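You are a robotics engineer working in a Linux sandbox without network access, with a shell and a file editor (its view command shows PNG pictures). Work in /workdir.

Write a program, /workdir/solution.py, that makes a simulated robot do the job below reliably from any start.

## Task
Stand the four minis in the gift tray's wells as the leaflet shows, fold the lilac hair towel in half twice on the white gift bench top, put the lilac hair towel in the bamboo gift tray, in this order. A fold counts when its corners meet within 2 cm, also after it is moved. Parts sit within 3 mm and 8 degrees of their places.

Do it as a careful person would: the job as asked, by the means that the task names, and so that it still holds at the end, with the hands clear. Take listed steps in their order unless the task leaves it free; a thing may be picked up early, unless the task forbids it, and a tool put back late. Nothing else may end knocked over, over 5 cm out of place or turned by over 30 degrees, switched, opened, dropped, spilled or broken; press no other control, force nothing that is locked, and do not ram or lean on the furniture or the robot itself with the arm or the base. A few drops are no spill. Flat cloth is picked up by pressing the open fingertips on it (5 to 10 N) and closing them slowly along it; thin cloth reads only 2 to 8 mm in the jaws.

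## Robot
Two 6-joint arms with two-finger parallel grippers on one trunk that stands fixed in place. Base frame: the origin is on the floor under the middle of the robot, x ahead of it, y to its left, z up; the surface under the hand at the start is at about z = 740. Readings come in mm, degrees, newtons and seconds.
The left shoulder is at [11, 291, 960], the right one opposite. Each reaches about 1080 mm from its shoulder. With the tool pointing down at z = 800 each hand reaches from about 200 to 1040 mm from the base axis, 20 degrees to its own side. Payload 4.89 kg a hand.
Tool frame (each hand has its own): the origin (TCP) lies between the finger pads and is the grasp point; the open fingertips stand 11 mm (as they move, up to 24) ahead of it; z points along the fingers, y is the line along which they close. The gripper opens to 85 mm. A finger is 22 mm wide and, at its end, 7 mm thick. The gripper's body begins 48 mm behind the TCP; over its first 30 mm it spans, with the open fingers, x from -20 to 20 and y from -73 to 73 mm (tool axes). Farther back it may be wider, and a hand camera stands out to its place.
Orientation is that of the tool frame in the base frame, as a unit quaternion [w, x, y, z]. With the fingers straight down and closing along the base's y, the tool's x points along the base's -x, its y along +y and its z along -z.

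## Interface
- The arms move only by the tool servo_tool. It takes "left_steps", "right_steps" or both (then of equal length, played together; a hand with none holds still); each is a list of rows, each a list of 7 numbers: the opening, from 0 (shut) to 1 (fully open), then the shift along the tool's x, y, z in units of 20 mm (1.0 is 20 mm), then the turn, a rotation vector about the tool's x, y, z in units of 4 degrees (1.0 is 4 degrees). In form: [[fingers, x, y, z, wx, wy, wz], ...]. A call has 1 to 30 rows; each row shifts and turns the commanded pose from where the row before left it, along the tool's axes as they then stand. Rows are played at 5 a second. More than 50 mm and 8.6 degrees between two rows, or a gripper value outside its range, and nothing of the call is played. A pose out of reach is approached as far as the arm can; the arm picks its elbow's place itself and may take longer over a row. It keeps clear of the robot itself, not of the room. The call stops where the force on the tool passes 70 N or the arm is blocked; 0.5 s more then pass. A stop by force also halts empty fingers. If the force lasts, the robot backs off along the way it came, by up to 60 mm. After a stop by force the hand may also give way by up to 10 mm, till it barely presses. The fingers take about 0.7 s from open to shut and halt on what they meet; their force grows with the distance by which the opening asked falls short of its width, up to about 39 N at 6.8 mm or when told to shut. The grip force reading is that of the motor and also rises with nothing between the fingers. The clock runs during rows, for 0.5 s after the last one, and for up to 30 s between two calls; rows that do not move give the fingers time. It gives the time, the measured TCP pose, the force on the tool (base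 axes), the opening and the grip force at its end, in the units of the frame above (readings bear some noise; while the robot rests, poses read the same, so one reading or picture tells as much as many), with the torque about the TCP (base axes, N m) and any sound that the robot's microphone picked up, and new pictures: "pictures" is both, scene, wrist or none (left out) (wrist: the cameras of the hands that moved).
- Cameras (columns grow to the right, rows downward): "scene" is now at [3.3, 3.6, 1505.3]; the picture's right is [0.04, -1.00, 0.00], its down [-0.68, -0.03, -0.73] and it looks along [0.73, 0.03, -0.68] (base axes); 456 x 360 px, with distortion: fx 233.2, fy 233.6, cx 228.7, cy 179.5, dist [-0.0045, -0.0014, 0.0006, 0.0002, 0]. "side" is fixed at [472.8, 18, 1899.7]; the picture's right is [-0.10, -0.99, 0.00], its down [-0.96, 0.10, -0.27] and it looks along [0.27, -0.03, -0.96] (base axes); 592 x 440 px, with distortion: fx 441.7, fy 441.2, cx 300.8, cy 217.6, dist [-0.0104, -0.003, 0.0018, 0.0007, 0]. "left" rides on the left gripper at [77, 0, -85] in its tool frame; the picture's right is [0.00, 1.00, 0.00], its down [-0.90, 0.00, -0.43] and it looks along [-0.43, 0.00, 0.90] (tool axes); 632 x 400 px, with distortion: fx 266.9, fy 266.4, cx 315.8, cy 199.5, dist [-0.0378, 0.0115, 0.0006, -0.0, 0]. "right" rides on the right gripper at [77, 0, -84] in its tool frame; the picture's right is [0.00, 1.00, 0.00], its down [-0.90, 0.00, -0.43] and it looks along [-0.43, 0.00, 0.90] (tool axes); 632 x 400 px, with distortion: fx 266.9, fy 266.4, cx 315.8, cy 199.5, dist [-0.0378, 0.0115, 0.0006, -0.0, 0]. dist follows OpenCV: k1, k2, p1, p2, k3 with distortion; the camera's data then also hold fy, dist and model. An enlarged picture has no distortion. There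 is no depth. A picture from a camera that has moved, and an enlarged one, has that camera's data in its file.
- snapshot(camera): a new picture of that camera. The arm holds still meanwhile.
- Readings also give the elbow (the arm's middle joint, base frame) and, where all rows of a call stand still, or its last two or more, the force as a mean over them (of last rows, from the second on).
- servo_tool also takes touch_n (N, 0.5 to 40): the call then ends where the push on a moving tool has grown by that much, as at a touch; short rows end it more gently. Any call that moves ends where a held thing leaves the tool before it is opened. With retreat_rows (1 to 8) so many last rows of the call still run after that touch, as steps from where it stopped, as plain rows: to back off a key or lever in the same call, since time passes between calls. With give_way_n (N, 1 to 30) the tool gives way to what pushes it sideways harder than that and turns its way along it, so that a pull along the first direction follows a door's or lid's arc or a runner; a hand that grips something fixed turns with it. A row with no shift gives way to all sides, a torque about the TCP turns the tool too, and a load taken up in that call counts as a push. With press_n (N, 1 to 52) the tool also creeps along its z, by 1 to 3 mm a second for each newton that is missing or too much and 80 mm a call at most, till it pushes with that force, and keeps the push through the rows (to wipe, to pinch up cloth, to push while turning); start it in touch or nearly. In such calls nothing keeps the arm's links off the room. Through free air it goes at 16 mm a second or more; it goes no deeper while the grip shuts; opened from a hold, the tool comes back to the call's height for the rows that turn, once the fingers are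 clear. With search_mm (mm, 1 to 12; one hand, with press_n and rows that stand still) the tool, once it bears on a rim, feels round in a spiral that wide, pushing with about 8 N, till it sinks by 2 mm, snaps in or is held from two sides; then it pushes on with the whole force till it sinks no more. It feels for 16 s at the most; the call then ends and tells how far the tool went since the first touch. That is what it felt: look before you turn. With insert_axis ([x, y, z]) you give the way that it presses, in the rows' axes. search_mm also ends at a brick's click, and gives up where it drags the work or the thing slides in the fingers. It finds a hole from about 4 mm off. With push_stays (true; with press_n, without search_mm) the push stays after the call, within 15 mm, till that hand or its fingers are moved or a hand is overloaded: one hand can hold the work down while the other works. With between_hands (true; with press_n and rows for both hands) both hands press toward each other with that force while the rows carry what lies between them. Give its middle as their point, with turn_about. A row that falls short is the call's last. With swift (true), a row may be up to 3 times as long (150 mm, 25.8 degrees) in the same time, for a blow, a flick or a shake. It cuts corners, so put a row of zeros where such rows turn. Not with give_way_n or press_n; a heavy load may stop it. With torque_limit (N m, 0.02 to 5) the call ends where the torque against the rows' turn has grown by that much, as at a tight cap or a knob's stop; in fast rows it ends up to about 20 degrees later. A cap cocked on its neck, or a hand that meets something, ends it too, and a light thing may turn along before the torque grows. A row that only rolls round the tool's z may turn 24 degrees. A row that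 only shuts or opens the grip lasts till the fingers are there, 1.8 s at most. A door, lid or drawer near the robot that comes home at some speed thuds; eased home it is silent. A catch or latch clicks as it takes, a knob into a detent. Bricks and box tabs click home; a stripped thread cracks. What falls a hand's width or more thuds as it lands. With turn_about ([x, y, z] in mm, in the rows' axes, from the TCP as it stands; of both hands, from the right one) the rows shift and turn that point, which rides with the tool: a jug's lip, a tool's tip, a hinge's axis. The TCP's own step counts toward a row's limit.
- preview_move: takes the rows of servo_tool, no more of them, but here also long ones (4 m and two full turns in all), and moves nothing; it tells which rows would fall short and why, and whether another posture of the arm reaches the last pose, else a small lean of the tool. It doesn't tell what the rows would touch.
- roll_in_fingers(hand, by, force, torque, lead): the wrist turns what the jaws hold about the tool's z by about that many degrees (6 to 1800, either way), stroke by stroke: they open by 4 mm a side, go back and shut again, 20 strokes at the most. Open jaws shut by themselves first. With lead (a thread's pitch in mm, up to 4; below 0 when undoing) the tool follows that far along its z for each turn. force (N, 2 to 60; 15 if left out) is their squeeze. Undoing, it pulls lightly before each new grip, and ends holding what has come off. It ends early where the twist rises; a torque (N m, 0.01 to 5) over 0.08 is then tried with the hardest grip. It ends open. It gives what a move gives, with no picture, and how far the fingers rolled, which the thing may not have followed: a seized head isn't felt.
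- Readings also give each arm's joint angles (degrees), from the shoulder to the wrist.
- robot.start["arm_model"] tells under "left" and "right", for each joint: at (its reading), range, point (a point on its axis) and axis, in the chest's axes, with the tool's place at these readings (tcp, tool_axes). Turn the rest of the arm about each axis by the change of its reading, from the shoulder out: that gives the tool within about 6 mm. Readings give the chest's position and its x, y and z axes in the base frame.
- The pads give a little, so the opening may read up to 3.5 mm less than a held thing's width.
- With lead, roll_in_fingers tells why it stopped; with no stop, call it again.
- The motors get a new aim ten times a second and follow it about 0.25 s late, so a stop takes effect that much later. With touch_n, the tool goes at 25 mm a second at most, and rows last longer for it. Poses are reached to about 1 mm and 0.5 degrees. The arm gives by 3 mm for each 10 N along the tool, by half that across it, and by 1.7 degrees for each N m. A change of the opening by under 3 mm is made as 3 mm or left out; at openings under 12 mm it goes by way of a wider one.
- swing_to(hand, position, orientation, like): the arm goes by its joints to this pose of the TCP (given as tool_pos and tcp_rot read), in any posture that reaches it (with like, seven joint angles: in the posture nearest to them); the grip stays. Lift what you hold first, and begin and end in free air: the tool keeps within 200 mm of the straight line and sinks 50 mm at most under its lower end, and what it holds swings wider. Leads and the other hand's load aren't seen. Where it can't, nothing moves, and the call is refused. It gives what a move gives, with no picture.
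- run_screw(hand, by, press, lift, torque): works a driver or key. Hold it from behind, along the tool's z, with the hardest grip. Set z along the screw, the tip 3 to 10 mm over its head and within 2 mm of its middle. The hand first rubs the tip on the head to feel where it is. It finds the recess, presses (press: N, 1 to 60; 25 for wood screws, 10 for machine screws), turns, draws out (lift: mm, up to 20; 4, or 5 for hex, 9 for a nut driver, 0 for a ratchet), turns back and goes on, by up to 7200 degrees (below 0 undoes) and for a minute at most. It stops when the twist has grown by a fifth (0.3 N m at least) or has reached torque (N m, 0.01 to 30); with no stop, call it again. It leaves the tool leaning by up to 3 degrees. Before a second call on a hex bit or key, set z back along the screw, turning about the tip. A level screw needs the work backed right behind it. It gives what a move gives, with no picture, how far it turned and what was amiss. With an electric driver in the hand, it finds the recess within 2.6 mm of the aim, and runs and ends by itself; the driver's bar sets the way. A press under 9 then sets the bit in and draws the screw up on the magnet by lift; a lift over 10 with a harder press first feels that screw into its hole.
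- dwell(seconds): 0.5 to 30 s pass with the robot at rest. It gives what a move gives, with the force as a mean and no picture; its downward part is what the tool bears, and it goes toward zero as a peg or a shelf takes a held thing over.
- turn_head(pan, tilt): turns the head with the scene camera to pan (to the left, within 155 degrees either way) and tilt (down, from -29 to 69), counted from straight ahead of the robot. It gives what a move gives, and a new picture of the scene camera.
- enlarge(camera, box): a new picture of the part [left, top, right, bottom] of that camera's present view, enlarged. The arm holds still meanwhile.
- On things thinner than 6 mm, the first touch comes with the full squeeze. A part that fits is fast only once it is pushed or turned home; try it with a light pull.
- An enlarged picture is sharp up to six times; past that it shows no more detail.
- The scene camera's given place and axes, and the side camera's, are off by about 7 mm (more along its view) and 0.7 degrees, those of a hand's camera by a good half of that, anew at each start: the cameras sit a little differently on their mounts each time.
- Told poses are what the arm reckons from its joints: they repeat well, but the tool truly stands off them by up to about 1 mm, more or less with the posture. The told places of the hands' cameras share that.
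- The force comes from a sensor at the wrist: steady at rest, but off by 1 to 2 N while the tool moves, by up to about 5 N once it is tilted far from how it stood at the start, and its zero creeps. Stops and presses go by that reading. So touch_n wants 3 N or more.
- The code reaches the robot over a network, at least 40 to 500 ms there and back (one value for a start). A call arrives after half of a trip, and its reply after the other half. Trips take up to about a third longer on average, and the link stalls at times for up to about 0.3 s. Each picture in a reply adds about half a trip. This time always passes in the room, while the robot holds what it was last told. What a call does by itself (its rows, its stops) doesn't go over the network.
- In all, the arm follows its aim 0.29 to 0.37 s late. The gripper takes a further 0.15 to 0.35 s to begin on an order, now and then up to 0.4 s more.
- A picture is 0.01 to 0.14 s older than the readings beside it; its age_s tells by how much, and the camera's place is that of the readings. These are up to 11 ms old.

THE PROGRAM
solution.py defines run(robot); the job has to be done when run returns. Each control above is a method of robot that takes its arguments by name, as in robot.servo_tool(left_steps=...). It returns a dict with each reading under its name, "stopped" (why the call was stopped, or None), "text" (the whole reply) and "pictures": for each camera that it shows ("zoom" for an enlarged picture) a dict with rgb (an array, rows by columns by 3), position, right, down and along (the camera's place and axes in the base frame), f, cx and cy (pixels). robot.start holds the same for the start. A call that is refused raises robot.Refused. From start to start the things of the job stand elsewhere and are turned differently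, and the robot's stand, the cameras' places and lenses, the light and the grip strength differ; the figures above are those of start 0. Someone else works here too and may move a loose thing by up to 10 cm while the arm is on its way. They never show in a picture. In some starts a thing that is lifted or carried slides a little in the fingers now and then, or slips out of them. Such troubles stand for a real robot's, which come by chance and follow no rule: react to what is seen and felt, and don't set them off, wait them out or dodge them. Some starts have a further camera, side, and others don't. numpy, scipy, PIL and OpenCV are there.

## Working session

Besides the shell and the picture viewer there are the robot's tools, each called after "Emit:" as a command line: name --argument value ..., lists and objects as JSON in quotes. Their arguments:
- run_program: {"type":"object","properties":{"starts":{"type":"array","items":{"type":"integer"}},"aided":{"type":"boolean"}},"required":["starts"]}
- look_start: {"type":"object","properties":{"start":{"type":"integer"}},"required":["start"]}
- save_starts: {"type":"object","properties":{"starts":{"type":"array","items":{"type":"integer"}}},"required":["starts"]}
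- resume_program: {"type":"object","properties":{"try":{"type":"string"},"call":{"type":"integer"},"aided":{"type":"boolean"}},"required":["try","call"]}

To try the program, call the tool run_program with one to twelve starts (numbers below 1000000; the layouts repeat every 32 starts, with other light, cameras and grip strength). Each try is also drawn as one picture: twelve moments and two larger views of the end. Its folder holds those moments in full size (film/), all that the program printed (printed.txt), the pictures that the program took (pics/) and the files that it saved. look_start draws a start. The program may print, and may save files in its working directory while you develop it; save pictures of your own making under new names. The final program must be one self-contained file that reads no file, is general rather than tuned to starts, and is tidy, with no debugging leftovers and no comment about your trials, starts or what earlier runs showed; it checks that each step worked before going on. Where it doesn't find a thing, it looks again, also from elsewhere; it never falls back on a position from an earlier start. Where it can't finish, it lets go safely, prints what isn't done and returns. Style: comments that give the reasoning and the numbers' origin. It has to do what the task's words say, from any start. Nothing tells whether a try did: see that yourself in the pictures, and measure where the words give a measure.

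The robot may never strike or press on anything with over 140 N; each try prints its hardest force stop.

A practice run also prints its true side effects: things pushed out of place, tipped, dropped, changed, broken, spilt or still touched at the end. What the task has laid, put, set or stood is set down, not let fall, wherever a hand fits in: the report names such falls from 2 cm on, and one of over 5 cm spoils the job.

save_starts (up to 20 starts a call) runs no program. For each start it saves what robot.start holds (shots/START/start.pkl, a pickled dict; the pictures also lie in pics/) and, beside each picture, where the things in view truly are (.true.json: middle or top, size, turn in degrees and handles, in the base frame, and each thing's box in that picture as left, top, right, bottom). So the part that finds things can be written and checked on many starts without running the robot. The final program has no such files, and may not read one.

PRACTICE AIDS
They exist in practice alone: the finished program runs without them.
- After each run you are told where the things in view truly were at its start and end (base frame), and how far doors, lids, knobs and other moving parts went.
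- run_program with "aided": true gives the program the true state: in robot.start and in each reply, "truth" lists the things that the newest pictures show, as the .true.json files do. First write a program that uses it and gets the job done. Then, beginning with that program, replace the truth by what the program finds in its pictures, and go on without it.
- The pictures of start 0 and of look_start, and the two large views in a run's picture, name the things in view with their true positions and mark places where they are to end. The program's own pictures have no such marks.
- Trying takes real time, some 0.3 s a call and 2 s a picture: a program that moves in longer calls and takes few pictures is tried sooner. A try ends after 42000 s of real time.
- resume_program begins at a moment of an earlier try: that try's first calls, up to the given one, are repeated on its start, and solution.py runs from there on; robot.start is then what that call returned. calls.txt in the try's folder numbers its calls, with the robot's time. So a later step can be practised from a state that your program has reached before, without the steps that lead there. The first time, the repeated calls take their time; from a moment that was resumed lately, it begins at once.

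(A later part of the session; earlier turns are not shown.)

Emit:
run_program --starts '[2064,3212,4000,4035,4069,4104,4138,4173,4194,4230]'

```text
start 2064: the program ran to its end; ended at 662 s after 339 calls; force stops 0; side effects: none; picture: runs/026_start2064/film.png
truly, at the start (base frame, mm): bamboo gift tray middle [809.0, -225.0, 756.0], turned 90.0 degrees; green mini shampoo bottle middle [828.0, -513.0, 784.0], turned -34.0 degrees; orange mini conditioner bottle middle [693.0, -501.0, 784.0], turned 90.0 degrees; brown mini hair oil bottle middle [957.0, -425.0, 774.0], turned 5.0 degrees; pink mini hair mask jar middle [814.0, -429.0, 763.0], turned 78.0 degrees; lilac hair towel middle [859.0, 237.0, 743.0], its own corners [[689.0, 38.0, 743.0], [978.0, 3.0, 743.0], [1033.0, 438.0, 743.0], [736.0, 472.0, 745.0]], 99% lying open; white gift bench top top [960.0, 0.0, 740.0], turned -90.0 degrees; bamboo gift tray top [809.0, -257.0, 746.0], turned 90.0 degrees
truly, at the end (base frame, mm): bamboo gift tray middle [809.0, -225.0, 756.0], turned 90.0 degrees; green mini shampoo bottle middle [717.0, -126.0, 790.0], turned 88.0 degrees; orange mini conditioner bottle middle [777.0, -127.0, 790.0], turned 89.0 degrees; brown mini hair oil bottle middle [836.0, -128.0, 780.0], turned 93.0 degrees; pink mini hair mask jar middle [898.0, -127.0, 769.0], turned 88.0 degrees; lilac hair towel middle [801.0, -252.0, 758.0], its own corners [[694.0, -183.0, 760.0], [697.0, -183.0, 768.0], [700.0, -181.0, 749.0], [690.0, -186.0, 756.0]], 26% lying open; white gift bench top top [960.0, 0.0, 740.0], turned -90.0 degrees; bamboo gift tray top [809.0, -257.0, 746.0], turned 90.0 degrees
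Trouble: stopped in row 24 (right hand): the held thing left the tool; the commanded pose is now the measured one.
Trouble: the green shampoo has slid in the fingers.
Trouble: stopped in row 7 (right hand): the held thing left the tool; the commanded pose is now the measured one.
Done.

start 3212: the program ran to its end; ended at 562 s after 266 calls; force stops 0; side effects: none; picture: runs/026_start3212/film.png
truly, at the start (base frame, mm): bamboo gift tray middle [791.0, -143.0, 756.0], turned -101.0 degrees; green mini shampoo bottle middle [845.0, -380.0, 784.0], turned -161.0 degrees; orange mini conditioner bottle middle [686.0, -399.0, 784.0], turned -29.0 degrees; brown mini hair oil bottle middle [978.0, -436.0, 774.0], turned -35.0 degrees; pink mini hair mask jar middle [765.0, -415.0, 763.0], turned -54.0 degrees; lilac hair towel middle [848.0, 332.0, 743.0], its own corners [[638.0, 175.0, 743.0], [913.0, 77.0, 743.0], [1061.0, 490.0, 743.0], [779.0, 588.0, 745.0]], 99% lying open; white gift bench top top [910.0, 100.0, 740.0], turned -90.0 degrees; bamboo gift tray top [797.0, -112.0, 746.0], turned -101.0 degrees
truly, at the end (base frame, mm): bamboo gift tray middle [791.0, -143.0, 756.0], turned -101.0 degrees; green mini shampoo bottle middle [863.0, -257.0, 790.0], turned -101.0 degrees; orange mini conditioner bottle middle [803.0, -245.0, 790.0], turned -101.0 degrees; brown mini hair oil bottle middle [747.0, -234.0, 780.0], turned -100.0 degrees; pink mini hair mask jar middle [685.0, -221.0, 769.0], turned -103.0 degrees; lilac hair towel middle [789.0, -103.0, 758.0], its own corners [[697.0, -15.0, 761.0], [704.0, -16.0, 768.0], [704.0, -15.0, 749.0], [696.0, -14.0, 755.0]], 26% lying open; white gift bench top top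 [910.0, 100.0, 740.0], turned -90.0 degrees; bamboo gift tray top [797.0, -112.0, 746.0], turned -101.0 degrees
Done.

start 4000: the program ran to its end; ended at 477 s after 253 calls; force stops 0; side effects: none; picture: runs/026_start4000/film.png
truly, at the start (base frame, mm): bamboo gift tray middle [812.0, -181.0, 756.0], turned -92.0 degrees; green mini shampoo bottle middle [849.0, -475.0, 784.0], turned -121.0 degrees; orange mini conditioner bottle middle [667.0, -407.0, 784.0], turned -168.0 degrees; brown mini hair oil bottle middle [861.0, -395.0, 774.0], turned 31.0 degrees; pink mini hair mask jar middle [740.0, -463.0, 763.0], turned -19.0 degrees; lilac hair towel middle [841.0, 268.0, 743.0], its own corners [[627.0, 117.0, 743.0], [899.0, 12.0, 743.0], [1058.0, 420.0, 743.0], [779.0, 526.0, 745.0]], 99% lying open; white gift bench top top [910.0, 50.0, 740.0], turned -90.0 degrees; bamboo gift tray top [813.0, -149.0, 746.0], turned -92.0 degrees
truly, at the end (base frame, mm): bamboo gift tray middle [812.0, -181.0, 756.0], turned -92.0 degrees; green mini shampoo bottle middle [902.0, -282.0, 790.0], turned -92.0 degrees; orange mini conditioner bottle middle [840.0, -280.0, 790.0], turned -91.0 degrees; brown mini hair oil bottle middle [783.0, -279.0, 780.0], turned -89.0 degrees; pink mini hair mask jar middle [721.0, -276.0, 769.0], turned -93.0 degrees; lilac hair towel middle [806.0, -143.0, 758.0], its own corners [[701.0, -73.0, 761.0], [710.0, -71.0, 769.0], [703.0, -71.0, 749.0], [699.0, -72.0, 755.0]], 25% lying open; white gift bench top top [910.0, 50.0, 740.0], turned -90.0 degrees; bamboo gift tray top [813.0, -149.0, 746.0], turned -92.0 degrees
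Done.

start 4035: the program ran to its end; ended at 543 s after 293 calls; force stops 0; side effects: none; picture: runs/026_start4035/film.png
truly, at the start (base frame, mm): bamboo gift tray middle [816.0, -276.0, 756.0], turned -86.0 degrees; green mini shampoo bottle middle [774.0, -493.0, 784.0], turned -26.0 degrees; orange mini conditioner bottle middle [872.0, -587.0, 784.0], turned -4.0 degrees; brown mini hair oil bottle middle [883.0, -478.0, 774.0], turned 36.0 degrees; pink mini hair mask jar middle [687.0, -556.0, 763.0], turned 136.0 degrees; lilac hair towel middle [873.0, 162.0, 743.0], its own corners [[760.0, -74.0, 743.0], [1049.0, -33.0, 743.0], [988.0, 401.0, 743.0], [693.0, 357.0, 745.0]], 99% lying open; white gift bench top top [910.0, -50.0, 740.0], turned -90.0 degrees; bamboo gift tray top [814.0, -245.0, 746.0], turned -86.0 degrees
truly, at the end (base frame, mm): bamboo gift tray middle [816.0, -274.0, 756.0], turned -87.0 degrees; green mini shampoo bottle middle [914.0, -367.0, 790.0], turned -87.0 degrees; orange mini conditioner bottle middle [853.0, -371.0, 790.0], turned -86.0 degrees; brown mini hair oil bottle middle [794.0, -373.0, 780.0], turned -88.0 degrees; pink mini hair mask jar middle [732.0, -377.0, 769.0], turned -84.0 degrees; lilac hair towel middle [809.0, -242.0, 758.0], its own corners [[698.0, -181.0, 761.0], [707.0, -179.0, 769.0], [701.0, -180.0, 749.0], [696.0, -179.0, 755.0]], 26% lying open; white gift bench top top [910.0, -50.0, 740.0], turned -90.0 degrees; bamboo gift tray top [814.0, -243.0, 746.0], turned -87.0 degrees
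Trouble: the orange conditioner has slid in the fingers.
Trouble: stopped in row 25 (right hand): the held thing left the tool; the commanded pose is now the measured one.
Done.

start 4069: the program ran to its end; ended at 466 s after 262 calls; force stops 0; side effects: none; picture: runs/026_start4069/film.png
truly, at the start (base frame, mm): bamboo gift tray middle [779.0, -293.0, 756.0], turned -90.0 degrees; green mini shampoo bottle middle [864.0, -547.0, 784.0], turned -151.0 degrees; orange mini conditioner bottle middle [713.0, -571.0, 784.0], turned 143.0 degrees; brown mini hair oil bottle middle [818.0, -492.0, 774.0], turned 11.0 degrees; pink mini hair mask jar middle [946.0, -507.0, 763.0], turned 19.0 degrees; lilac hair towel middle [845.0, 141.0, 743.0], its own corners [[656.0, -40.0, 743.0], [941.0, -104.0, 743.0], [1038.0, 324.0, 743.0], [746.0, 387.0, 745.0]], 99% lying open; white gift bench top top [910.0, -50.0, 740.0], turned -90.0 degrees; bamboo gift tray top [780.0, -261.0, 746.0], turned -90.0 degrees
truly, at the end (base frame, mm): bamboo gift tray middle [779.0, -293.0, 756.0], turned -90.0 degrees; green mini shampoo bottle middle [871.0, -391.0, 790.0], turned -90.0 degrees; orange mini conditioner bottle middle [811.0, -391.0, 790.0], turned -90.0 degrees; brown mini hair oil bottle middle [753.0, -390.0, 780.0], turned -87.0 degrees; pink mini hair mask jar middle [690.0, -389.0, 769.0], turned -90.0 degrees; lilac hair towel middle [775.0, -255.0, 758.0], its own corners [[666.0, -186.0, 761.0], [675.0, -186.0, 769.0], [672.0, -184.0, 749.0], [667.0, -183.0, 755.0]], 26% lying open; white gift bench top top [910.0, -50.0, 740.0], turned -90.0 degrees; bamboo gift tray top [780.0, -261.0, 746.0], turned -90.0 degrees
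Done.

start 4104: the program ran to its end; ended at 545 s after 269 calls; force stops 0; side effects: none; picture: runs/026_start4104/film.png
truly, at the start (base frame, mm): bamboo gift tray middle [812.0, -158.0, 756.0], turned -83.0 degrees; green mini shampoo bottle middle [787.0, -391.0, 784.0], turned 103.0 degrees; orange mini conditioner bottle middle [743.0, -458.0, 784.0], turned -4.0 degrees; brown mini hair oil bottle middle [862.0, -383.0, 774.0], turned 61.0 degrees; pink mini hair mask jar middle [962.0, -419.0, 763.0], turned 136.0 degrees; lilac hair towel middle [842.0, 325.0, 743.0], its own corners [[705.0, 102.0, 743.0], [997.0, 112.0, 743.0], [982.0, 550.0, 743.0], [684.0, 537.0, 745.0]], 100% lying open; white gift bench top top [910.0, 100.0, 740.0], turned -90.0 degrees; bamboo gift tray top [808.0, -127.0, 746.0], turned -83.0 degrees
truly, at the end (base frame, mm): bamboo gift tray middle [811.0, -159.0, 756.0], turned -83.0 degrees; green mini shampoo bottle middle [914.0, -246.0, 790.0], turned -82.0 degrees; orange mini conditioner bottle middle [853.0, -253.0, 790.0], turned -84.0 degrees; brown mini hair oil bottle middle [796.0, -259.0, 780.0], turned -83.0 degrees; pink mini hair mask jar middle [735.0, -267.0, 769.0], turned -83.0 degrees; lilac hair towel middle [800.0, -123.0, 758.0], its own corners [[687.0, -67.0, 760.0], [693.0, -65.0, 768.0], [687.0, -68.0, 749.0], [683.0, -71.0, 756.0]], 26% lying open; white gift bench top top [910.0, 100.0, 740.0], turned -90.0 degrees; bamboo gift tray top [807.0, -128.0, 746.0], turned -83.0 degrees
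Done.

start 4138: the program ran to its end; ended at 457 s after 258 calls; force stops 0; side effects: none; picture: runs/026_start4138/film.png
truly, at the start (base frame, mm): bamboo gift tray middle [815.0, -135.0, 756.0], turned -90.0 degrees; green mini shampoo bottle middle [685.0, -411.0, 784.0], turned 114.0 degrees; orange mini conditioner bottle middle [626.0, -191.0, 784.0], turned 29.0 degrees; brown mini hair oil bottle middle [814.0, -320.0, 774.0], turned -54.0 degrees; pink mini hair mask jar middle [792.0, -389.0, 763.0], turned 145.0 degrees; lilac hair towel middle [849.0, 292.0, 743.0], its own corners [[648.0, 124.0, 743.0], [928.0, 41.0, 743.0], [1053.0, 461.0, 743.0], [766.0, 544.0, 745.0]], 99% lying open; white gift bench top top [910.0, 100.0, 740.0], turned -90.0 degrees; bamboo gift tray top [815.0, -104.0, 746.0], turned -90.0 degrees
truly, at the end (base frame, mm): bamboo gift tray middle [815.0, -135.0, 756.0], turned -90.0 degrees; green mini shampoo bottle middle [908.0, -233.0, 790.0], turned -88.0 degrees; orange mini conditioner bottle middle [847.0, -233.0, 790.0], turned -90.0 degrees; brown mini hair oil bottle middle [789.0, -233.0, 780.0], turned -88.0 degrees; pink mini hair mask jar middle [726.0, -234.0, 769.0], turned -89.0 degrees; lilac hair towel middle [807.0, -99.0, 758.0], its own corners [[700.0, -31.0, 761.0], [706.0, -30.0, 768.0], [708.0, -28.0, 749.0], [701.0, -27.0, 755.0]], 26% lying open; white gift bench top top [910.0, 100.0, 740.0], turned -90.0 degrees; bamboo gift tray top [815.0, -104.0, 746.0], turned -90.0 degrees
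Trouble: the towel lies rumpled or askew: its sides are up to 56 mm off.
Trouble: the towel lies rumpled or askew: its sides are up to 57 mm off.
Trouble: the towel lies rumpled or askew: its sides are up to 29 mm off.
Trouble: the towel lies rumpled or askew: its sides are up to 31 mm off.
Done.

start 4173: the program ran to its end; ended at 605 s after 285 calls; force stops 0; side effects: none; picture: runs/026_start4173/film.png
truly, at the start (base frame, mm): bamboo gift tray middle [771.0, -119.0, 756.0], turned -95.0 degrees; green mini shampoo bottle middle [834.0, -462.0, 784.0], turned -9.0 degrees; orange mini conditioner bottle middle [899.0, -328.0, 784.0], turned 165.0 degrees; brown mini hair oil bottle middle [704.0, -365.0, 774.0], turned 76.0 degrees; pink mini hair mask jar middle [830.0, -371.0, 763.0], turned 115.0 degrees; lilac hair towel middle [890.0, 277.0, 743.0], its own corners [[708.0, 89.0, 743.0], [995.0, 35.0, 743.0], [1076.0, 466.0, 743.0], [782.0, 519.0, 745.0]], 99% lying open; white gift bench top top [910.0, 100.0, 740.0], turned -90.0 degrees; bamboo gift tray top [773.0, -87.0, 746.0], turned -95.0 degrees; gift set leaflet middle [1069.0, -243.0, 873.0], turned -81.0 degrees
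truly, at the end (base frame, mm): bamboo gift tray middle [771.0, -119.0, 756.0], turned -95.0 degrees; green mini shampoo bottle middle [855.0, -224.0, 790.0], turned -95.0 degrees; orange mini conditioner bottle middle [794.0, -219.0, 790.0], turned -96.0 degrees; brown mini hair oil bottle middle [736.0, -214.0, 780.0], turned -95.0 degrees; pink mini hair mask jar middle [675.0, -209.0, 769.0], turned -95.0 degrees; lilac hair towel middle [768.0, -82.0, 758.0], its own corners [[666.0, -6.0, 761.0], [674.0, -5.0, 769.0], [669.0, -4.0, 749.0], [664.0, -6.0, 755.0]], 26% lying open; white gift bench top top [910.0, 100.0, 740.0], turned -90.0 degrees; bamboo gift tray top [773.0, -87.0, 746.0], turned -95.0 degrees
Trouble: the orange conditioner has slid in the fingers.
Done.

start 4194: the program ran to its end; ended at 731 s after 340 calls; force stops 0; side effects: none; picture: runs/026_start4194/film.png
truly, at the start (base frame, mm): bamboo gift tray middle [880.0, -323.0, 756.0], turned -179.0 degrees; green mini shampoo bottle middle [825.0, -618.0, 784.0], turned 72.0 degrees; orange mini conditioner bottle middle [753.0, -571.0, 784.0], turned -126.0 degrees; brown mini hair oil bottle middle [934.0, -572.0, 774.0], turned 178.0 degrees; pink mini hair mask jar middle [859.0, -541.0, 763.0], turned 100.0 degrees; lilac hair towel middle [880.0, 70.0, 743.0], its own corners [[698.0, -118.0, 743.0], [985.0, -171.0, 743.0], [1065.0, 260.0, 743.0], [771.0, 312.0, 745.0]], 99% lying open; white gift bench top top [960.0, -100.0, 740.0], turned -90.0 degrees; bamboo gift tray top [912.0, -323.0, 746.0], turned -179.0 degrees
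truly, at the end (base frame, mm): bamboo gift tray middle [880.0, -323.0, 756.0], turned -179.0 degrees; green mini shampoo bottle middle [784.0, -418.0, 790.0], turned -179.0 degrees; orange mini conditioner bottle middle [783.0, -357.0, 790.0], turned -180.0 degrees; brown mini hair oil bottle middle [781.0, -298.0, 780.0], turned -180.0 degrees; pink mini hair mask jar middle [780.0, -236.0, 769.0], turned -179.0 degrees; lilac hair towel middle [922.0, -317.0, 758.0], its own corners [[980.0, -206.0, 761.0], [979.0, -213.0, 769.0], [987.0, -209.0, 749.0], [987.0, -204.0, 756.0]], 26% lying open; white gift bench top top [960.0, -100.0, 740.0], turned -90.0 degrees; bamboo gift tray top [912.0, -323.0, 746.0], turned -179.0 degrees
Trouble: stopped in row 6 (right hand): the held thing left the tool; the commanded pose is now the measured one.
Trouble: stopped in row 23 (right hand): the held thing left the tool; the commanded pose is now the measured one.
Trouble: the fingers met something on the way to the brown hair oil.
Trouble: the fingers met something on the way to the brown hair oil.
Done.

start 4230: the program ran to its end; ended at 467 s after 265 calls; force stops 0; side effects: none; picture: runs/026_start4230/film.png
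truly, at the start (base frame, mm): bamboo gift tray middle [821.0, -181.0, 756.0], turned -93.0 degrees; green mini shampoo bottle middle [623.0, -282.0, 784.0], turned -3.0 degrees; orange mini conditioner bottle middle [775.0, -386.0, 784.0], turned 29.0 degrees; brown mini hair oil bottle middle [872.0, -417.0, 774.0], turned 125.0 degrees; pink mini hair mask jar middle [678.0, -471.0, 763.0], turned -115.0 degrees; lilac hair towel middle [856.0, 314.0, 743.0], its own corners [[664.0, 136.0, 743.0], [947.0, 67.0, 743.0], [1052.0, 493.0, 743.0], [761.0, 562.0, 745.0]], 99% lying open; white gift bench top top [910.0, 100.0, 740.0], turned -90.0 degrees; bamboo gift tray top [823.0, -149.0, 746.0], turned -93.0 degrees
truly, at the end (base frame, mm): bamboo gift tray middle [821.0, -181.0, 756.0], turned -93.0 degrees; green mini shampoo bottle middle [908.0, -283.0, 790.0], turned -95.0 degrees; orange mini conditioner bottle middle [847.0, -280.0, 790.0], turned -93.0 degrees; brown mini hair oil bottle middle [790.0, -278.0, 780.0], turned -91.0 degrees; pink mini hair mask jar middle [727.0, -275.0, 769.0], turned -93.0 degrees; lilac hair towel middle [820.0, -142.0, 759.0], its own corners [[712.0, -70.0, 760.0], [715.0, -70.0, 768.0], [725.0, -71.0, 749.0], [715.0, -73.0, 755.0]], 26% lying open; white gift bench top top [910.0, 100.0, 740.0], turned -90.0 degrees; bamboo gift tray top [822.0, -149.0, 746.0], turned -93.0 degrees
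Done.
```

```bash
cd /workdir && ls runs | tail -15 && cat runs/026_start4138/log.txt | cut -c1-220 | tail -80
```

```text
025_start2255
025_start2289
025_start2322
025_start2355
025_start3212
026_start2064
026_start3212
026_start4000
026_start4035
026_start4069
026_start4104
026_start4138
026_start4173
026_start4194
026_start4230
[c95 p35 t180] slide [0 0] 0.7 0.22
[c95 p35 t180] tray [-1.2  0.   0. ] [ 814.7 -135.   -90. ] 0.84
[c97 p35 t182] settle [-0.2 -0.7 -0. ]
[c98 p35 t183] settle [-0.5  0.4 -0.3]
[c99 p35 t184] settle [ 0.1  0.  -0. ]
[c100 p35 t189] lowered [0.  0.1 0.3] [-0.4, 0.0, 0.9]
[c104 p36 t197] tray [ 0.  -1.2  0. ] [ 815.3 -135.5  -90. ] 0.85
[c104 p36 t197] seen pink hair mask [ 726.3 -235.4  746. ] 
[c104 p36 t197] label -180.0 1.0
[c108 p38 t203] towel [[654,121],[922,42],[1051,460],[768,544]] [280. 296.] [438. 437.] 0.97 
      true None None
[c112 p42 t203] towel [[653,121],[922,42],[1052,460],[768,544]] [280. 296.] [438. 437.] 0.98 
      true None None
[c112 p42 t203] slide [-99.7   0.   16.2] 5
[c126 p45 t232] towel [[608,74],[901,74],[902,510],[603,511]] [293. 299.] [437. 436.] 0.98 
      true None None
[c126 p45 t232] hem [7.8 2. ] -0.21236505602036004
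[c126 p45 t232] slide [-29.9   0.   -0.2] 0
[c140 p48 t255] towel [[575,75],[872,75],[873,511],[567,512]] [297. 305.] [437. 436.] 0.95 
      true None None
[c140 p48 t255] hem [-21.2 -27.5] -0.3378439391014787
[c145 p49 t269] grip [3.2, 3.2]
[c146 p49 t271] grip [2.8, 3.2]
[c147 p50 t271] towel [[671,77],[771,77],[768,514],[668,513]] [4. 2. 0.] 0.89 
      true None None
[c148 p50 t275] grip [2.8, 2.8]
[c156 p52 t289] towel [[630,78],[773,76],[760,518],[619,517]] [143. 141.] [439. 442.] 0.86 
      true None None
[c158 p54 t289] towel [[630,78],[773,76],[759,519],[620,517]] [144. 140.] [439. 443.] 0.85 
      true None None
[c162 p58 t289] towel [[631,79],[773,76],[760,519],[619,517]] [142. 141.] [439. 443.] 0.88 
      true None None
[c162 p58 t289] slide [129.7 -92.8 -91.6] 5
[c176 p61 t323] towel [[604,134],[1045,130],[1044,280],[609,282]] [441. 436.] [147. 149.] 0.91 
      true None None
[c176 p61 t323] hem [3.1 7.6] 0.35197926220050135
[c176 p61 t323] slide [-30.3  -1.7   0.4] 5
[c190 p64 t352] towel [[569,130],[1015,133],[1016,280],[575,278]] [446. 441.] [148. 147.] 0.92 
      true None None
[c190 p64 t352] hem [-27.1 -21.1] -0.20613093212061528
[c194 p65 t361] grip [5.2]
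[c195 p65 t363] grip [5.2]
[c196 p66 t363] towel [[735,126],[835,129],[832,276],[732,273]] [-3. -5.  0.] 0.84 
      true None None
[c197 p66 t367] grip [5.2]
[c203 p68 t375] towel [[634,127],[843,138],[841,275],[636,276]] [210. 204.] [149. 137.] 0.89 
      true None None
[c205 p70 t375] towel [[634,127],[843,138],[840,276],[636,276]] [210. 204.] [149. 138.] 0.88 
      true None None
[c209 p74 t375] towel [[634,127],[842,138],[841,276],[636,276]] [209. 205.] [149. 137.] 0.85 
      true None None
[c209 p74 t375] slide [ -30.2   -4.4 -181. ] 0
[c221 p77 t400] towel [[617,120],[827,133],[815,276],[609,266]] [211. 206.] [146. 144.] 0.83 
      true None None
[c221 p77 t400] hem [16.2  8. ] -3.4796062644959704
[c221 p77 t400] slide [-36.9   0.   -3.5] 0
[c232 p80 t416] towel [[573,125],[785,122],[785,270],[571,271]] [212. 213.] [146. 148.] 0.81 
      true None None
[c232 p80 t416] hem [-26.3 -22.7] 0.12403319490360332
[c238 p83 t430] grip [10.8]
[c239 p83 t434] grip [10.4]
[c240 p83 t437] grip [10.4]
[c241 p84 t437] tray [ 816.2 -135.6  -90. ] True
[c242 p84 t440] grip [10.4]
[c243 p84 t445] grip [10.4]
[c248 p86 t454] towel [[710,-175],[909,-175],[978,-27],[710,-26]] [200. 268.] [149. 163.] 0.7 
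      true None None
[c248 p86 t454] TROUBLE the towel lies rumpled or askew: its sides are up to 56 mm off
[c250 p88 t454] towel [[710,-175],[911,-175],[978,-27],[710,-26]] [201. 269.] [149. 162.] 0.69 
      true None None
[c250 p88 t454] TROUBLE the towel lies rumpled or askew: its sides are up to 57 mm off
[c252 p90 t454] towel [[710,-175],[911,-175],[950,-27],[710,-26]] [202. 241.] [149. 152.] 0.74 
      true None None
[c252 p90 t454] TROUBLE the towel lies rumpled or askew: its sides are up to 29 mm off
[c254 p92 t454] towel [[709,-175],[912,-175],[953,-27],[710,-26]] [203. 243.] [149. 153.] 0.73 
      true None None
[c254 p92 t454] TROUBLE the towel lies rumpled or askew: its sides are up to 31 mm off
[c256 p94 t454] towel [[710,-175],[917,-175],[906,-26],[710,-26]] [208. 196.] [149. 149.] 0.92 
      true None None
[c258 p96 t454] end, real 1633
```

```bash
cd /workdir && cat src/g_towel_seen.py
```

```text
# ---------------------------------------------------------------------------------------------
# Finding the towel
# ---------------------------------------------------------------------------------------------

# Measured in pictures: the towel's sides after 0, 1 and 2 folds, and the thickness of one layer.
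SIZES, LAYER = np.array([(292, 436), (143, 436), (146, 212)]), 5.8
NEAR_RIGHT, FAR_RIGHT, FAR_LEFT, NEAR_LEFT = range(4)
NEAR, FAR = [NEAR_RIGHT, NEAR_LEFT], [FAR_RIGHT, FAR_LEFT]


class Cloth:
    """The outline of the towel as it lies, folded or not: four corners in the bench's axes."""

    def __init__(self, corners):
        self.corners, self.middle = corners, corners.mean(axis=0)
        self.inward = corners[FAR] - corners[NEAR]
        across = corners[[NEAR_LEFT, FAR_LEFT]] - corners[[NEAR_RIGHT, FAR_RIGHT]]
        self.depths, self.widths = np.linalg.norm([self.inward, across], axis=2)
        self.yaw = heading(self.depths @ self.inward + self.widths @ np.cross(across, UP))     # long sides count most

    def moved(self, x):
        """Shifted by x[:2] and turned by x[2] about its middle."""
        return Cloth((self.corners - self.middle) @ spin(x[2]).T + self.middle + x * LEVEL)

    def with_depths(self, depths):
        """The same far edge, with the near corners that far from it."""
        corners = self.corners.copy()
        corners[NEAR] = corners[FAR] - unit(self.inward) * np.reshape(depths, (-1, 1))
        return Cloth(corners)

    def surroundings(self, margin=35):
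        return np.vstack([box_around(corner + UP * 15, [margin, margin, 15]) for corner in self.corners])

    @property
    def folds(self):
        """Each fold halves the area."""
        return int(np.clip(round(np.log2(np.prod(SIZES[0]) / self.depths.mean() / self.widths.mean())), 0, 2))

    @property
    def misfit(self):
        """By how much a side differs at most from that of a towel that is folded true."""
        return np.abs(sorted([self.depths, self.widths], key=sum) - SIZES[self.folds][:, None]).max()


def spot_towel(view, bench):
    """The rectangle round the largest lilac patch; None if there is none of 15 square centimetres."""
    cell = 3.0
    points = level_grid(np.arange(-90, 700, cell), np.arange(-800, 900, cell), BENCH_Z)
    pixels = view.project(bench.world(points + UP * LAYER))
    lilac = np.uint8((is_lilac(sample(view.tone, pixels)) > 0.5) & view.shows(pixels))
    _, labels = cv2.connectedComponents(cv2.morphologyEx(lilac, cv2.MORPH_OPEN, np.ones((3, 3))))
    patch = points[labels == 1 + np.bincount(labels.ravel(), minlength=2)[1:].argmax()]
    if len(patch) * cell ** 2 < 1500:
        return None
    axes = spin(wrap(cv2.minAreaRect(np.float32(patch[:, :2]))[2], 90))
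    (near, right, z), (far, left, _) = (patch @ axes).min(axis=0), (patch @ axes).max(axis=0)
    return Cloth(np.array([(near, right, z), (far, right, z), (far, left, z), (near, left, z)]) @ axes.T)


def fit_towel(view, bench, cloth_of, spread, thickness, sides=range(4)):
    """Fits the outline `cloth_of(x)`, or some of its sides. Returns it with its support.

    Side i runs from corner i to the next. On the near side the outline is the lowest layer's hem,
    told by tint from the dark gaps between the layers. Elsewhere it is the top face's edge, and at
    the head camera's slant each millimetre of height makes one in the place, so `thickness` matters.
    """
    along = np.linspace(0.04, 0.96, 50)[:, None]

    def side(x, index):
        start, end = bench.world(cloth_of(x).corners[[index, (index + 1) % 4]])
        return start + (end - start) * along + UP * (LAYER / 2 if index == NEAR_LEFT else thickness), unit(end - start)

    def outlines(x, _):
        for index in sides:
            inside = is_lilac if index == NEAR_LEFT else lambda tone: tone @ [0, -6, 6]     # blue minus green
            yield Outline(view, lambda p, index=index: view.project(side(p, index)[0]),
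                          outward(view, *side(x, index)), inside)

    x, support = fit(outlines, np.zeros(len(spread)), spread, (24, 12, 6, 4))
    return cloth_of(x), support
```

```bash
cd /workdir && cat src/h_towel.py src/y_run.py
```

```text
# ---------------------------------------------------------------------------------------------
# Folding the towel and laying it in the tray
# ---------------------------------------------------------------------------------------------

OVERHANG = 25.0                    # a hem stands out this far over the bench's edge without drooping
FACING = (0.0, -90.0, -180.0)      # after 0, 1 and 2 folds: where the free edges have to point for the next grip
FULL_GRIP = (1.5, 3.7, 7.5)        # the least opening that 1, 2 and 4 layers read between the pads
OFF_MIDDLE = 11.0                  # the folded towel is carried that far off its middle, toward its four corners

# Where the fingertips let go in the first and the second fold, from the place that geometry gives. The
# hem stands upright in the fingers and tips over as they open; these offsets are the measured effect of that.
RELEASE = ({"left": (-9, 10, 22), "right": (-11, 0, 22)}, {"left": (1, 3, 28)})

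# The fingertips' way in laying the folded towel down, as (ahead of its middle, height, lean). It hangs
# 195 below them. Its crease touches down at the far end, the hand comes back and down on an arc of
# about that radius, lets go, and draws the lower finger out over the last three stations.
LAYING = ((100, 305, 25), (130, 225, 25), (100, 200, 25), (60, 165, 25), (15, 120, 28), (-45, 65, 32), (-79, 22, 35),
          (-99, 42, 35), (-126, 80, 35), (-200, 200, 30))


class Towel:
    """Folds the towel and carries it.

    A pinch from above makes a pleat and leaves the hem's place to chance. So the towel is slid
    under the fingertips till a hem stands out over the bench's edge, and is taken there by its
    faces. Points and headings in this class are in the bench's axes.
    """

    def __init__(self, arms, eyes, site):
        self.arms, self.eyes, self.site = arms, eyes, site
        self.folds = 0             # as last seen
        self.facing = [0.0] * 3    # for each number of folds, the heading from the crease to the free edges
        self.holding = ()          # the hands that have shut on the towel

    def aim(self, hand, tips, axes, opening=None):
        """The aim that brings the fingertips to that point, leaning further if the arm's reach calls for it."""
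        tips, axes = self.site.bench.world(tips), self.site.bench.axes @ axes
        ahead = tip_ahead(opening or 0)
        axes = within_reach(hand, tips - ahead * axes[:, 2], axes)
        return Aim(tips - ahead * axes[:, 2], axes, opening)

    def tips(self, hand):
        return self.site.bench.local(self.arms.point(hand) + tip_ahead(0) * self.arms.axes(hand)[:, 2])

    def withdraw(self):
        """The right hand goes first, and sidles out, since the left arm may reach round it."""
        point = self.arms.point("right")
        with suppress(Trouble):        # if it is hemmed in all the same, it waits for the left one
            if point[2] < BENCH_Z + 140 and apart(point, self.arms.point("left")) < 320:
                self.arms.move({"right": [Aim(at_height(point - [40, 90, 0], BENCH_Z + 150))]})
            self.arms.rest("right")
        for hand in HANDS:
            self.arms.rest(hand)

    def measure(self):
        """The towel's outline, as the head camera sees it with the hands out of the way."""
        self.withdraw()
        bench = self.site.bench
        for view in self.eyes.look_around():
            rough = spot_towel(view, bench)
            if rough is not None and view.shows(view.project(bench.world(rough.surroundings()))).all():
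                break
        else:
            raise Trouble("the towel is not in sight")
        view, self.folds = self.eyes.close_up("scene", bench.world(rough.surroundings())), rough.folds
        corners = rough.corners + UP * Tray.FLOOR * (self.depth_in_tray(rough) > -40)
        cloth, support = fit_towel(view, bench, lambda x: Cloth(corners + x.reshape(4, 2) @ [X, Y]),
                                   [20] * 8, LAYER * 2 ** self.folds)
        debug("towel", bench.world(cloth.corners), cloth.depths, cloth.widths, round(support, 2))
        # The waves in the unfolded towel shorten a side by up to 15.
        if cloth.misfit > 25 or support < 0.5:
            raise Trouble(f"the towel lies rumpled or askew: its sides are up to {cloth.misfit:.0f} mm off")
        self.facing[self.folds] += wrap(cloth.yaw - self.facing[self.folds], 90)
        return cloth

    def tray_side(self):
        """The y of the tray's leftmost corner."""
        return self.site.bench.local(self.site.tray.corners())[:, 1].max()

    def depth_in_tray(self, cloth):
        """How far inside the tray's compartment the outermost corner lies."""
        return self.site.tray.depth_in_bay(self.site.bench.world(cloth.corners)).min()

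    def check_unmoved(self, cloth):
        """The hands cover much of the towel by now, so only lilac outside its old outline counts against it."""
        view = self.eyes.look("scene").without([self.site.bench.world(cloth.surroundings(10))])
        if spot_towel(view, self.site.bench) is not None:
            raise Trouble("the towel is not where it was")

    def pressing_places(self, cloth):
        """Where each hand presses to slide the towel, and its yaw. Two hands steer better, where they have room."""
        yaw = self.facing[self.folds] + 90
        ahead, across = toward(yaw - 90), toward(yaw)
        if self.folds == 0:
            # Near the leading hem, so that most of the cloth is pulled rather than pushed.
            places = {hand: cloth.middle - 65 * ahead + 140 * SIDE[hand] * across for hand in HANDS}
            return {hand: (place, heading(place - self.site.bench.local(SHOULDER[hand])))
                    for hand, place in places.items()}
        if self.folds == 1:
            # 280 apart, the wrists stay clear of each other when one hand is behind the other.
            return {"left": (cloth.middle + 120 * across, yaw), "right": (cloth.middle - 160 * across, yaw)}
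        return {"left": (cloth.middle, yaw)}

    def plan_slide(self, cloth, turn, hem):
        """Shifts and turns that bring the near hem to x = `hem`, keeping the towel on the bench and off the tray."""
        tray_side = self.tray_side()
        # Flat, it leaves room for the right hand's camera beside the tray. As a strip it reaches back
        # beside the leaflet, which is wider than the tray. Both arms reach it well from y = 150 to 200.
        least = max(tray_side + (290, 195, 170)[self.folds], 150)
        y = np.clip(cloth.middle[1], least, max(least + 10, 200))
        goal = np.array([hem - cloth.moved(UP * turn).corners[:, 0].min(), y - cloth.middle[1], turn])
        stations = np.linspace(0, goal, 2 + int(abs(turn) / 6))[1:]
        for station in stations:
            station[:2] += np.maximum([hem, tray_side + 35] - cloth.moved(station).corners[:, :2].min(axis=0), 0)
        stations[-1, 0] += hem - np.sort(cloth.moved(stations[-1]).corners[:, 0])[:2].mean()
        return stations

    def slide(self, cloth, stations):
        """Presses the open fingertips on the towel and takes it through the stations."""
        bench, places = self.site.bench, self.pressing_places(cloth)
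        for lean in range(0, 50, 5):
            # Both fingertips start just above where they will have squeezed the layers to half.
            z = BENCH_Z + 6 + LAYER / 2 * 2 ** self.folds + 11 * sin(lean)
            ways = {hand: [] for hand in places}
            for hand, (place, yaw) in places.items():
                for x in (np.zeros(3), *stations):
                    tips = bench.world(at_height(cloth.middle + spin(x[2]) @ (place - cloth.middle) + x, z))
                    axes = bench.axes @ pointing(yaw + x[2], lean, yaw + x[2])
                    ways[hand].append(Aim(tips - tip_ahead(OPEN) * axes[:, 2], axes, OPEN))
            if all(stretch(hand, *aim[:2]) < STRETCH_LIMIT - 10 for hand, way in ways.items() for aim in way):
                break
        debug("slide", stations[-1], lean)
        for hand, (first, *_) in ways.items():
            above = at_height(first.point, HOVER_Z)
            self.arms.move({hand: [Aim(above, within_reach(hand, above, first.axes), OPEN)]})
        self.check_unmoved(cloth)
        self.arms.move({hand: way[:1] for hand, way in ways.items()}, step=30)
        self.arms.grip(ways, [OPEN] * 8, press_n=5)
        first_yaw = self.arms.yaw("left")
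        try:
            self.arms.move({hand: [Aim(at_height(aim.point, self.arms.point(hand)[2]), aim.axes) for aim in way[1:]]
                            for hand, way in ways.items()}, step=18, turn=6.5, press_n=5)
        finally:
            self.facing[self.folds] += self.arms.yaw("left") - first_yaw
        lift = {hand: [Aim(self.arms.point(hand) + UP * 35)] for hand in ways}
        with suppress(Trouble):        # the robot may take the cloth for a held thing, and stop as it stays behind
            self.arms.move(lift)
        self.arms.move(lift)

    def bring_to_edge(self):
        """Slides the towel till the hem to be taken stands out over the edge. Returns its outline there.

        A hem that stands out bends down and cannot be measured. So the towel is first squared
        up and measured just inside the edge; after the last pull its far edge tells where the hem is.
        """
        depths = None
        for _ in range(6):
            cloth = self.measure()
            turn = FACING[self.folds] - self.facing[self.folds]
            if abs(turn) > 5 or not -OVERHANG - 15 < cloth.corners[NEAR, 0].mean() < 25:
                depths = None
            elif cloth.corners[NEAR, 0].min() > -10:
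                depths = cloth.depths
            if depths is not None:
                cloth = cloth.with_depths(depths)
                debug("hem", cloth.corners[NEAR, 0], turn)
                if abs(cloth.corners[NEAR, 0].mean() + OVERHANG) + abs(sin(turn)) * cloth.widths[0] / 2 < 6:
                    return cloth
            self.slide(cloth, self.plan_slide(cloth, turn, 4 if depths is None else -OVERHANG))
        raise Trouble("the towel does not come to lie at the bench's edge")

    def scoop(self, cloth, places):
        """Takes the hem at these y: one finger goes under it, then the hand rises as the jaws shut."""
        ways = {}
        for hand, y in places.items():
            # As flat as it can be, unless that brings the wrist too near to the arm's own base.
            lean = 62
            while apart(self.site.bench.world([-45 - (TOOL_LENGTH + 24) * sin(lean), y, 0]), SHOULDER[hand]) < 280:
                lean -= 1
            axes = pointing(90, lean)
            # The lower fingertip's way as (x, z, opening): in under any droop, and up to the cloth's middle.
            low, top = BENCH_Z - (43, 43, 32)[self.folds], BENCH_Z + (4, 4, 8)[self.folds]
            way = [(-42, low + 120, OPEN), (-42, low, OPEN), (-6, low, OPEN), (-6, low + 20, OPEN)]
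            way += [(-6 + 2 * s, np.interp(s, (0, 0.77), (low + 20, top)), OPEN * (1 - s))
                    for s in (*np.linspace(0, 1, 10)[1:], 1, 1)]
            ways[hand] = [self.aim(hand, [x, y, z] + unit(np.cross(axes[:, 2], Y)) * opening / 2, axes, opening)
                          for x, z, opening in way]
            self.arms.move({hand: [ways[hand][0]._replace(axes=self.site.bench.axes @ pointing(90, 45))]})
        self.check_unmoved(cloth)
        self.holding = tuple(places)
        self.arms.move({hand: way[1:4] for hand, way in ways.items()}, step=35)
        self.arms.move({hand: way[4:] for hand, way in ways.items()})
        self.check_grip()

    def check_grip(self):
        debug("grip", [self.arms.width(hand) for hand in self.holding])
        for hand in self.holding:
            if self.arms.width(hand) < FULL_GRIP[self.folds]:
                raise Trouble(f"the {hand} hand does not hold all of the towel's hem")

    def carry(self, ways, step):
        """Takes the shut fingertips through these (point, tool axes)."""
        self.arms.move({hand: [self.aim(hand, *station) for station in way] for hand, way in ways.items()}, step=step)
        self.check_grip()

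    def fold_to(self, folds):
        """Folds till the towel is seen to be folded so many times. Returns its outline."""
        cloth = self.measure()
        for made in range(self.folds, folds):
            self.fold()
            cloth = self.measure()
            if self.folds <= made:
                raise Trouble("the towel has not stayed folded")
        return cloth

    def fold(self):
        """Lays the near hem on the far one."""
        self.site.overview()
        cloth, bench = self.bring_to_edge(), self.site.bench
        # Each hand's near corner, how far to the left of it the hand holds, and the corner that it is to meet.
        # The strip is narrow enough for one hand, and all four of its corners lie on its right side.
        holds = ({"left": (NEAR_LEFT, -22, FAR_LEFT), "right": (NEAR_RIGHT, 22, FAR_RIGHT)},
                 {"left": (NEAR_RIGHT, 62, FAR_RIGHT)})[self.folds]
        self.scoop(cloth, {hand: cloth.corners[near, 1] + inset for hand, (near, inset, _) in holds.items()})
        taken = {hand: self.tips(hand) for hand in holds}
        self.facing[self.folds + 1] = 0.0

        # The near half is drawn up and back. That ends all sliding, and brings the far hem well within reach.
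        free = cloth.depths.mean() / 2 - OVERHANG - 11
        raised = {hand: np.array([-0.66 * free, tips[1], BENCH_Z + 5 + 0.72 * free]) for hand, tips in taken.items()}
        self.carry({hand: [(0.7 * taken[hand] + 0.3 * raised[hand], pointing(90, 45)), (raised[hand], pointing(90, 28))]
                    for hand in holds}, step=25)
        expected = cloth.moved(-X * (free - 5)).with_depths(100)
        view = self.eyes.close_up("scene", bench.world(expected.surroundings()))
        lying, support = fit_towel(view, bench, expected.moved, [20, 20, 3], LAYER * 2 ** self.folds, sides=range(3))
        debug("towel", bench.world(lying.corners), lying.middle - expected.middle, round(support, 2))
        if support < 0.3:              # the arms cover it; the hands' own way tells where they have drawn it
            lying = expected

        ways = {}
        for hand, (near, _, far) in holds.items():
            # Turned over, the hem lies as far beyond the fingertips as it reached in between them.
            bite, inset, _ = taken[hand] - cloth.corners[near]
            goal = lying.corners[far] + [-bite, inset, 0] + RELEASE[self.folds][hand]
            # The arc is flatter than a half circle, so the cloth stays slack and the lower half stays put.
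            bow = UP * 0.2 * cloth.depths.mean()
            ways[hand] = [(raised[hand] + (goal - raised[hand]) * s + bow * sin(180 * s), pointing(90, 28 - 34 * s))
                          for s in np.linspace(0, 1, 16)[1:]]
        self.carry(ways, step=45)
        self.arms.grip(holds, [20, 45])
        self.holding = ()
        # Onward first: straight up, the far finger would take the hem with it.
        self.arms.move({hand: [Aim(self.arms.point(hand) + shift, pointing(90)) for shift in ([12, 0, 15], UP * 90)]
                        for hand in holds})

    def lay_in_tray(self):
        """Lifts the folded towel by its free ends, and lays it along the tray's compartment."""
        margin = -15                   # the raised creases look that much farther out than they are
        if self.depth_in_tray(self.fold_to(2)) > margin:
            return
        self.site.overview()
        cloth = self.bring_to_edge()
        self.site.overview()
        self.scoop(cloth, {"right": cloth.middle[1] + OFF_MIDDLE})
        taken = self.tips("right")
        # Straight up at first, so that the towel peels off the bench and is not dragged over the edge.
        self.carry({"right": [(taken + UP * 60, pointing(90, 55)), (taken + [60, 0, 245], pointing(90, 25)),
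                              (taken + [60, -40, LAYING[0][1]], pointing(90, 25))]}, step=25)
        self.carry({"right": self.laying_way(*self.compartment())[:1]}, step=30)
        # A last look, in case the tray has been moved meanwhile. The elbow may be in the way.
        view = self.eyes.close_up("scene", self.site.tray.corners(110))
        self.site.tray = find_tray(view, self.site.tray) or self.site.tray
        debug("tray", self.site.tray.pose, find_tray(view, self.site.tray) is not None)
        self.lay_down(*self.compartment())
        cloth = self.measure()
        debug("in tray", self.site.tray.local(self.site.bench.world(cloth.corners))[:, :2].round().tolist(), self.depth_in_tray(cloth))
        if self.folds < 2 or self.depth_in_tray(cloth) <= margin:
            raise Trouble("the towel does not lie folded in the tray's compartment")

    def compartment(self):
        """The middle of its floor, and the one of its two lengthwise headings that points away from the right arm."""
        tray, bench = self.site.tray, self.site.bench
        return bench.local(tray.world([Tray.BAY_X, 0, Tray.FLOOR])), wrap(tray.yaw - bench.yaw + 135, 180) - 45

    @staticmethod
    def laying_way(middle, course):
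        return [(middle + spin(course) @ [along, OFF_MIDDLE, height], pointing(90 + course, lean, course))
                for along, height, lean in LAYING]

    def lay_down(self, middle, course):
        """Lays the hanging, folded towel down round that point, with its crease toward `course`."""
        way = self.laying_way(middle, course)
        self.carry({"right": way[:2]}, step=30)
        self.carry({"right": way[2:-3]}, step=15)
        self.arms.grip(["right"], [22, 28])
        self.holding = ()
        self.arms.move({"right": [self.aim("right", *station) for station in way[-3:]]}, step=20)

    def let_go(self):
        """Lays what the hands hold on the bench, or leaves it at the edge if it has not been lifted yet."""
        hands, self.holding = self.holding, ()
        tips = {hand: self.tips(hand) for hand in hands}
        lifted = any(x > 0 or z > BENCH_Z + 20 for x, _, z in tips.values())
        if lifted and self.folds == 2:
            self.arms.rise("right", BENCH_Z + LAYING[0][1])
            self.lay_down(np.array([130, self.tray_side() + 170, BENCH_Z]), 0)
        elif lifted:
            self.arms.move({hand: [self.aim(hand, [max(x, 100), y, height], pointing(90))
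                                   for height in (z + 30, BENCH_Z + 45)] for hand, (x, y, z) in tips.items()}, step=20)
            self.arms.grip(hands, [20, 45])
        elif hands:
            self.arms.move({hand: [self.aim(hand, [x, y, z], self.site.bench.axes.T @ self.arms.axes(hand), 40)
                                   for x in (-10, -60)] for hand, (_, y, z) in tips.items()}, step=5)
        self.withdraw()


# ---------------------------------------------------------------------------------------------
# The job
# ---------------------------------------------------------------------------------------------

def works(action):
    try:
        action()
    except (Trouble, ValueError, cv2.error) as trouble:      # the last two: a fit that has nothing to hold on to
        print(f"Trouble: {trouble}.")
        debug("TROUBLE", trouble)
        return False
    return True


def run(robot):
    arms = Arms(robot)
    eyes = Eyes(arms)
    site = Site(arms, eyes)
    minis, towel = Minis(arms, eyes, site), Towel(arms, eyes, site)
    steps = [("find the tray", site.survey, minis.let_go),
             *((f"stand the {mini.name} in its well", partial(minis.stand, mini), minis.let_go) for mini in MINIS),
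             ("fold the towel once", partial(towel.fold_to, 1), towel.let_go),
             ("fold it again", partial(towel.fold_to, 2), towel.let_go),
             ("lay it in the tray", towel.lay_in_tray, towel.let_go),
             ("see that the minis still stand", minis.check_all, minis.let_go)]
    for index, (_, step, let_go) in enumerate(steps):
        # Each step begins by looking, so it can take over from a try that went wrong.
        for _ in range(6):
            if works(step):
                break
            works(let_go)
        else:
            works(towel.withdraw)
            print("Not done: " + "; ".join(name for name, _, _ in steps[index:]) + ".")
            return
    print("Done.")
```

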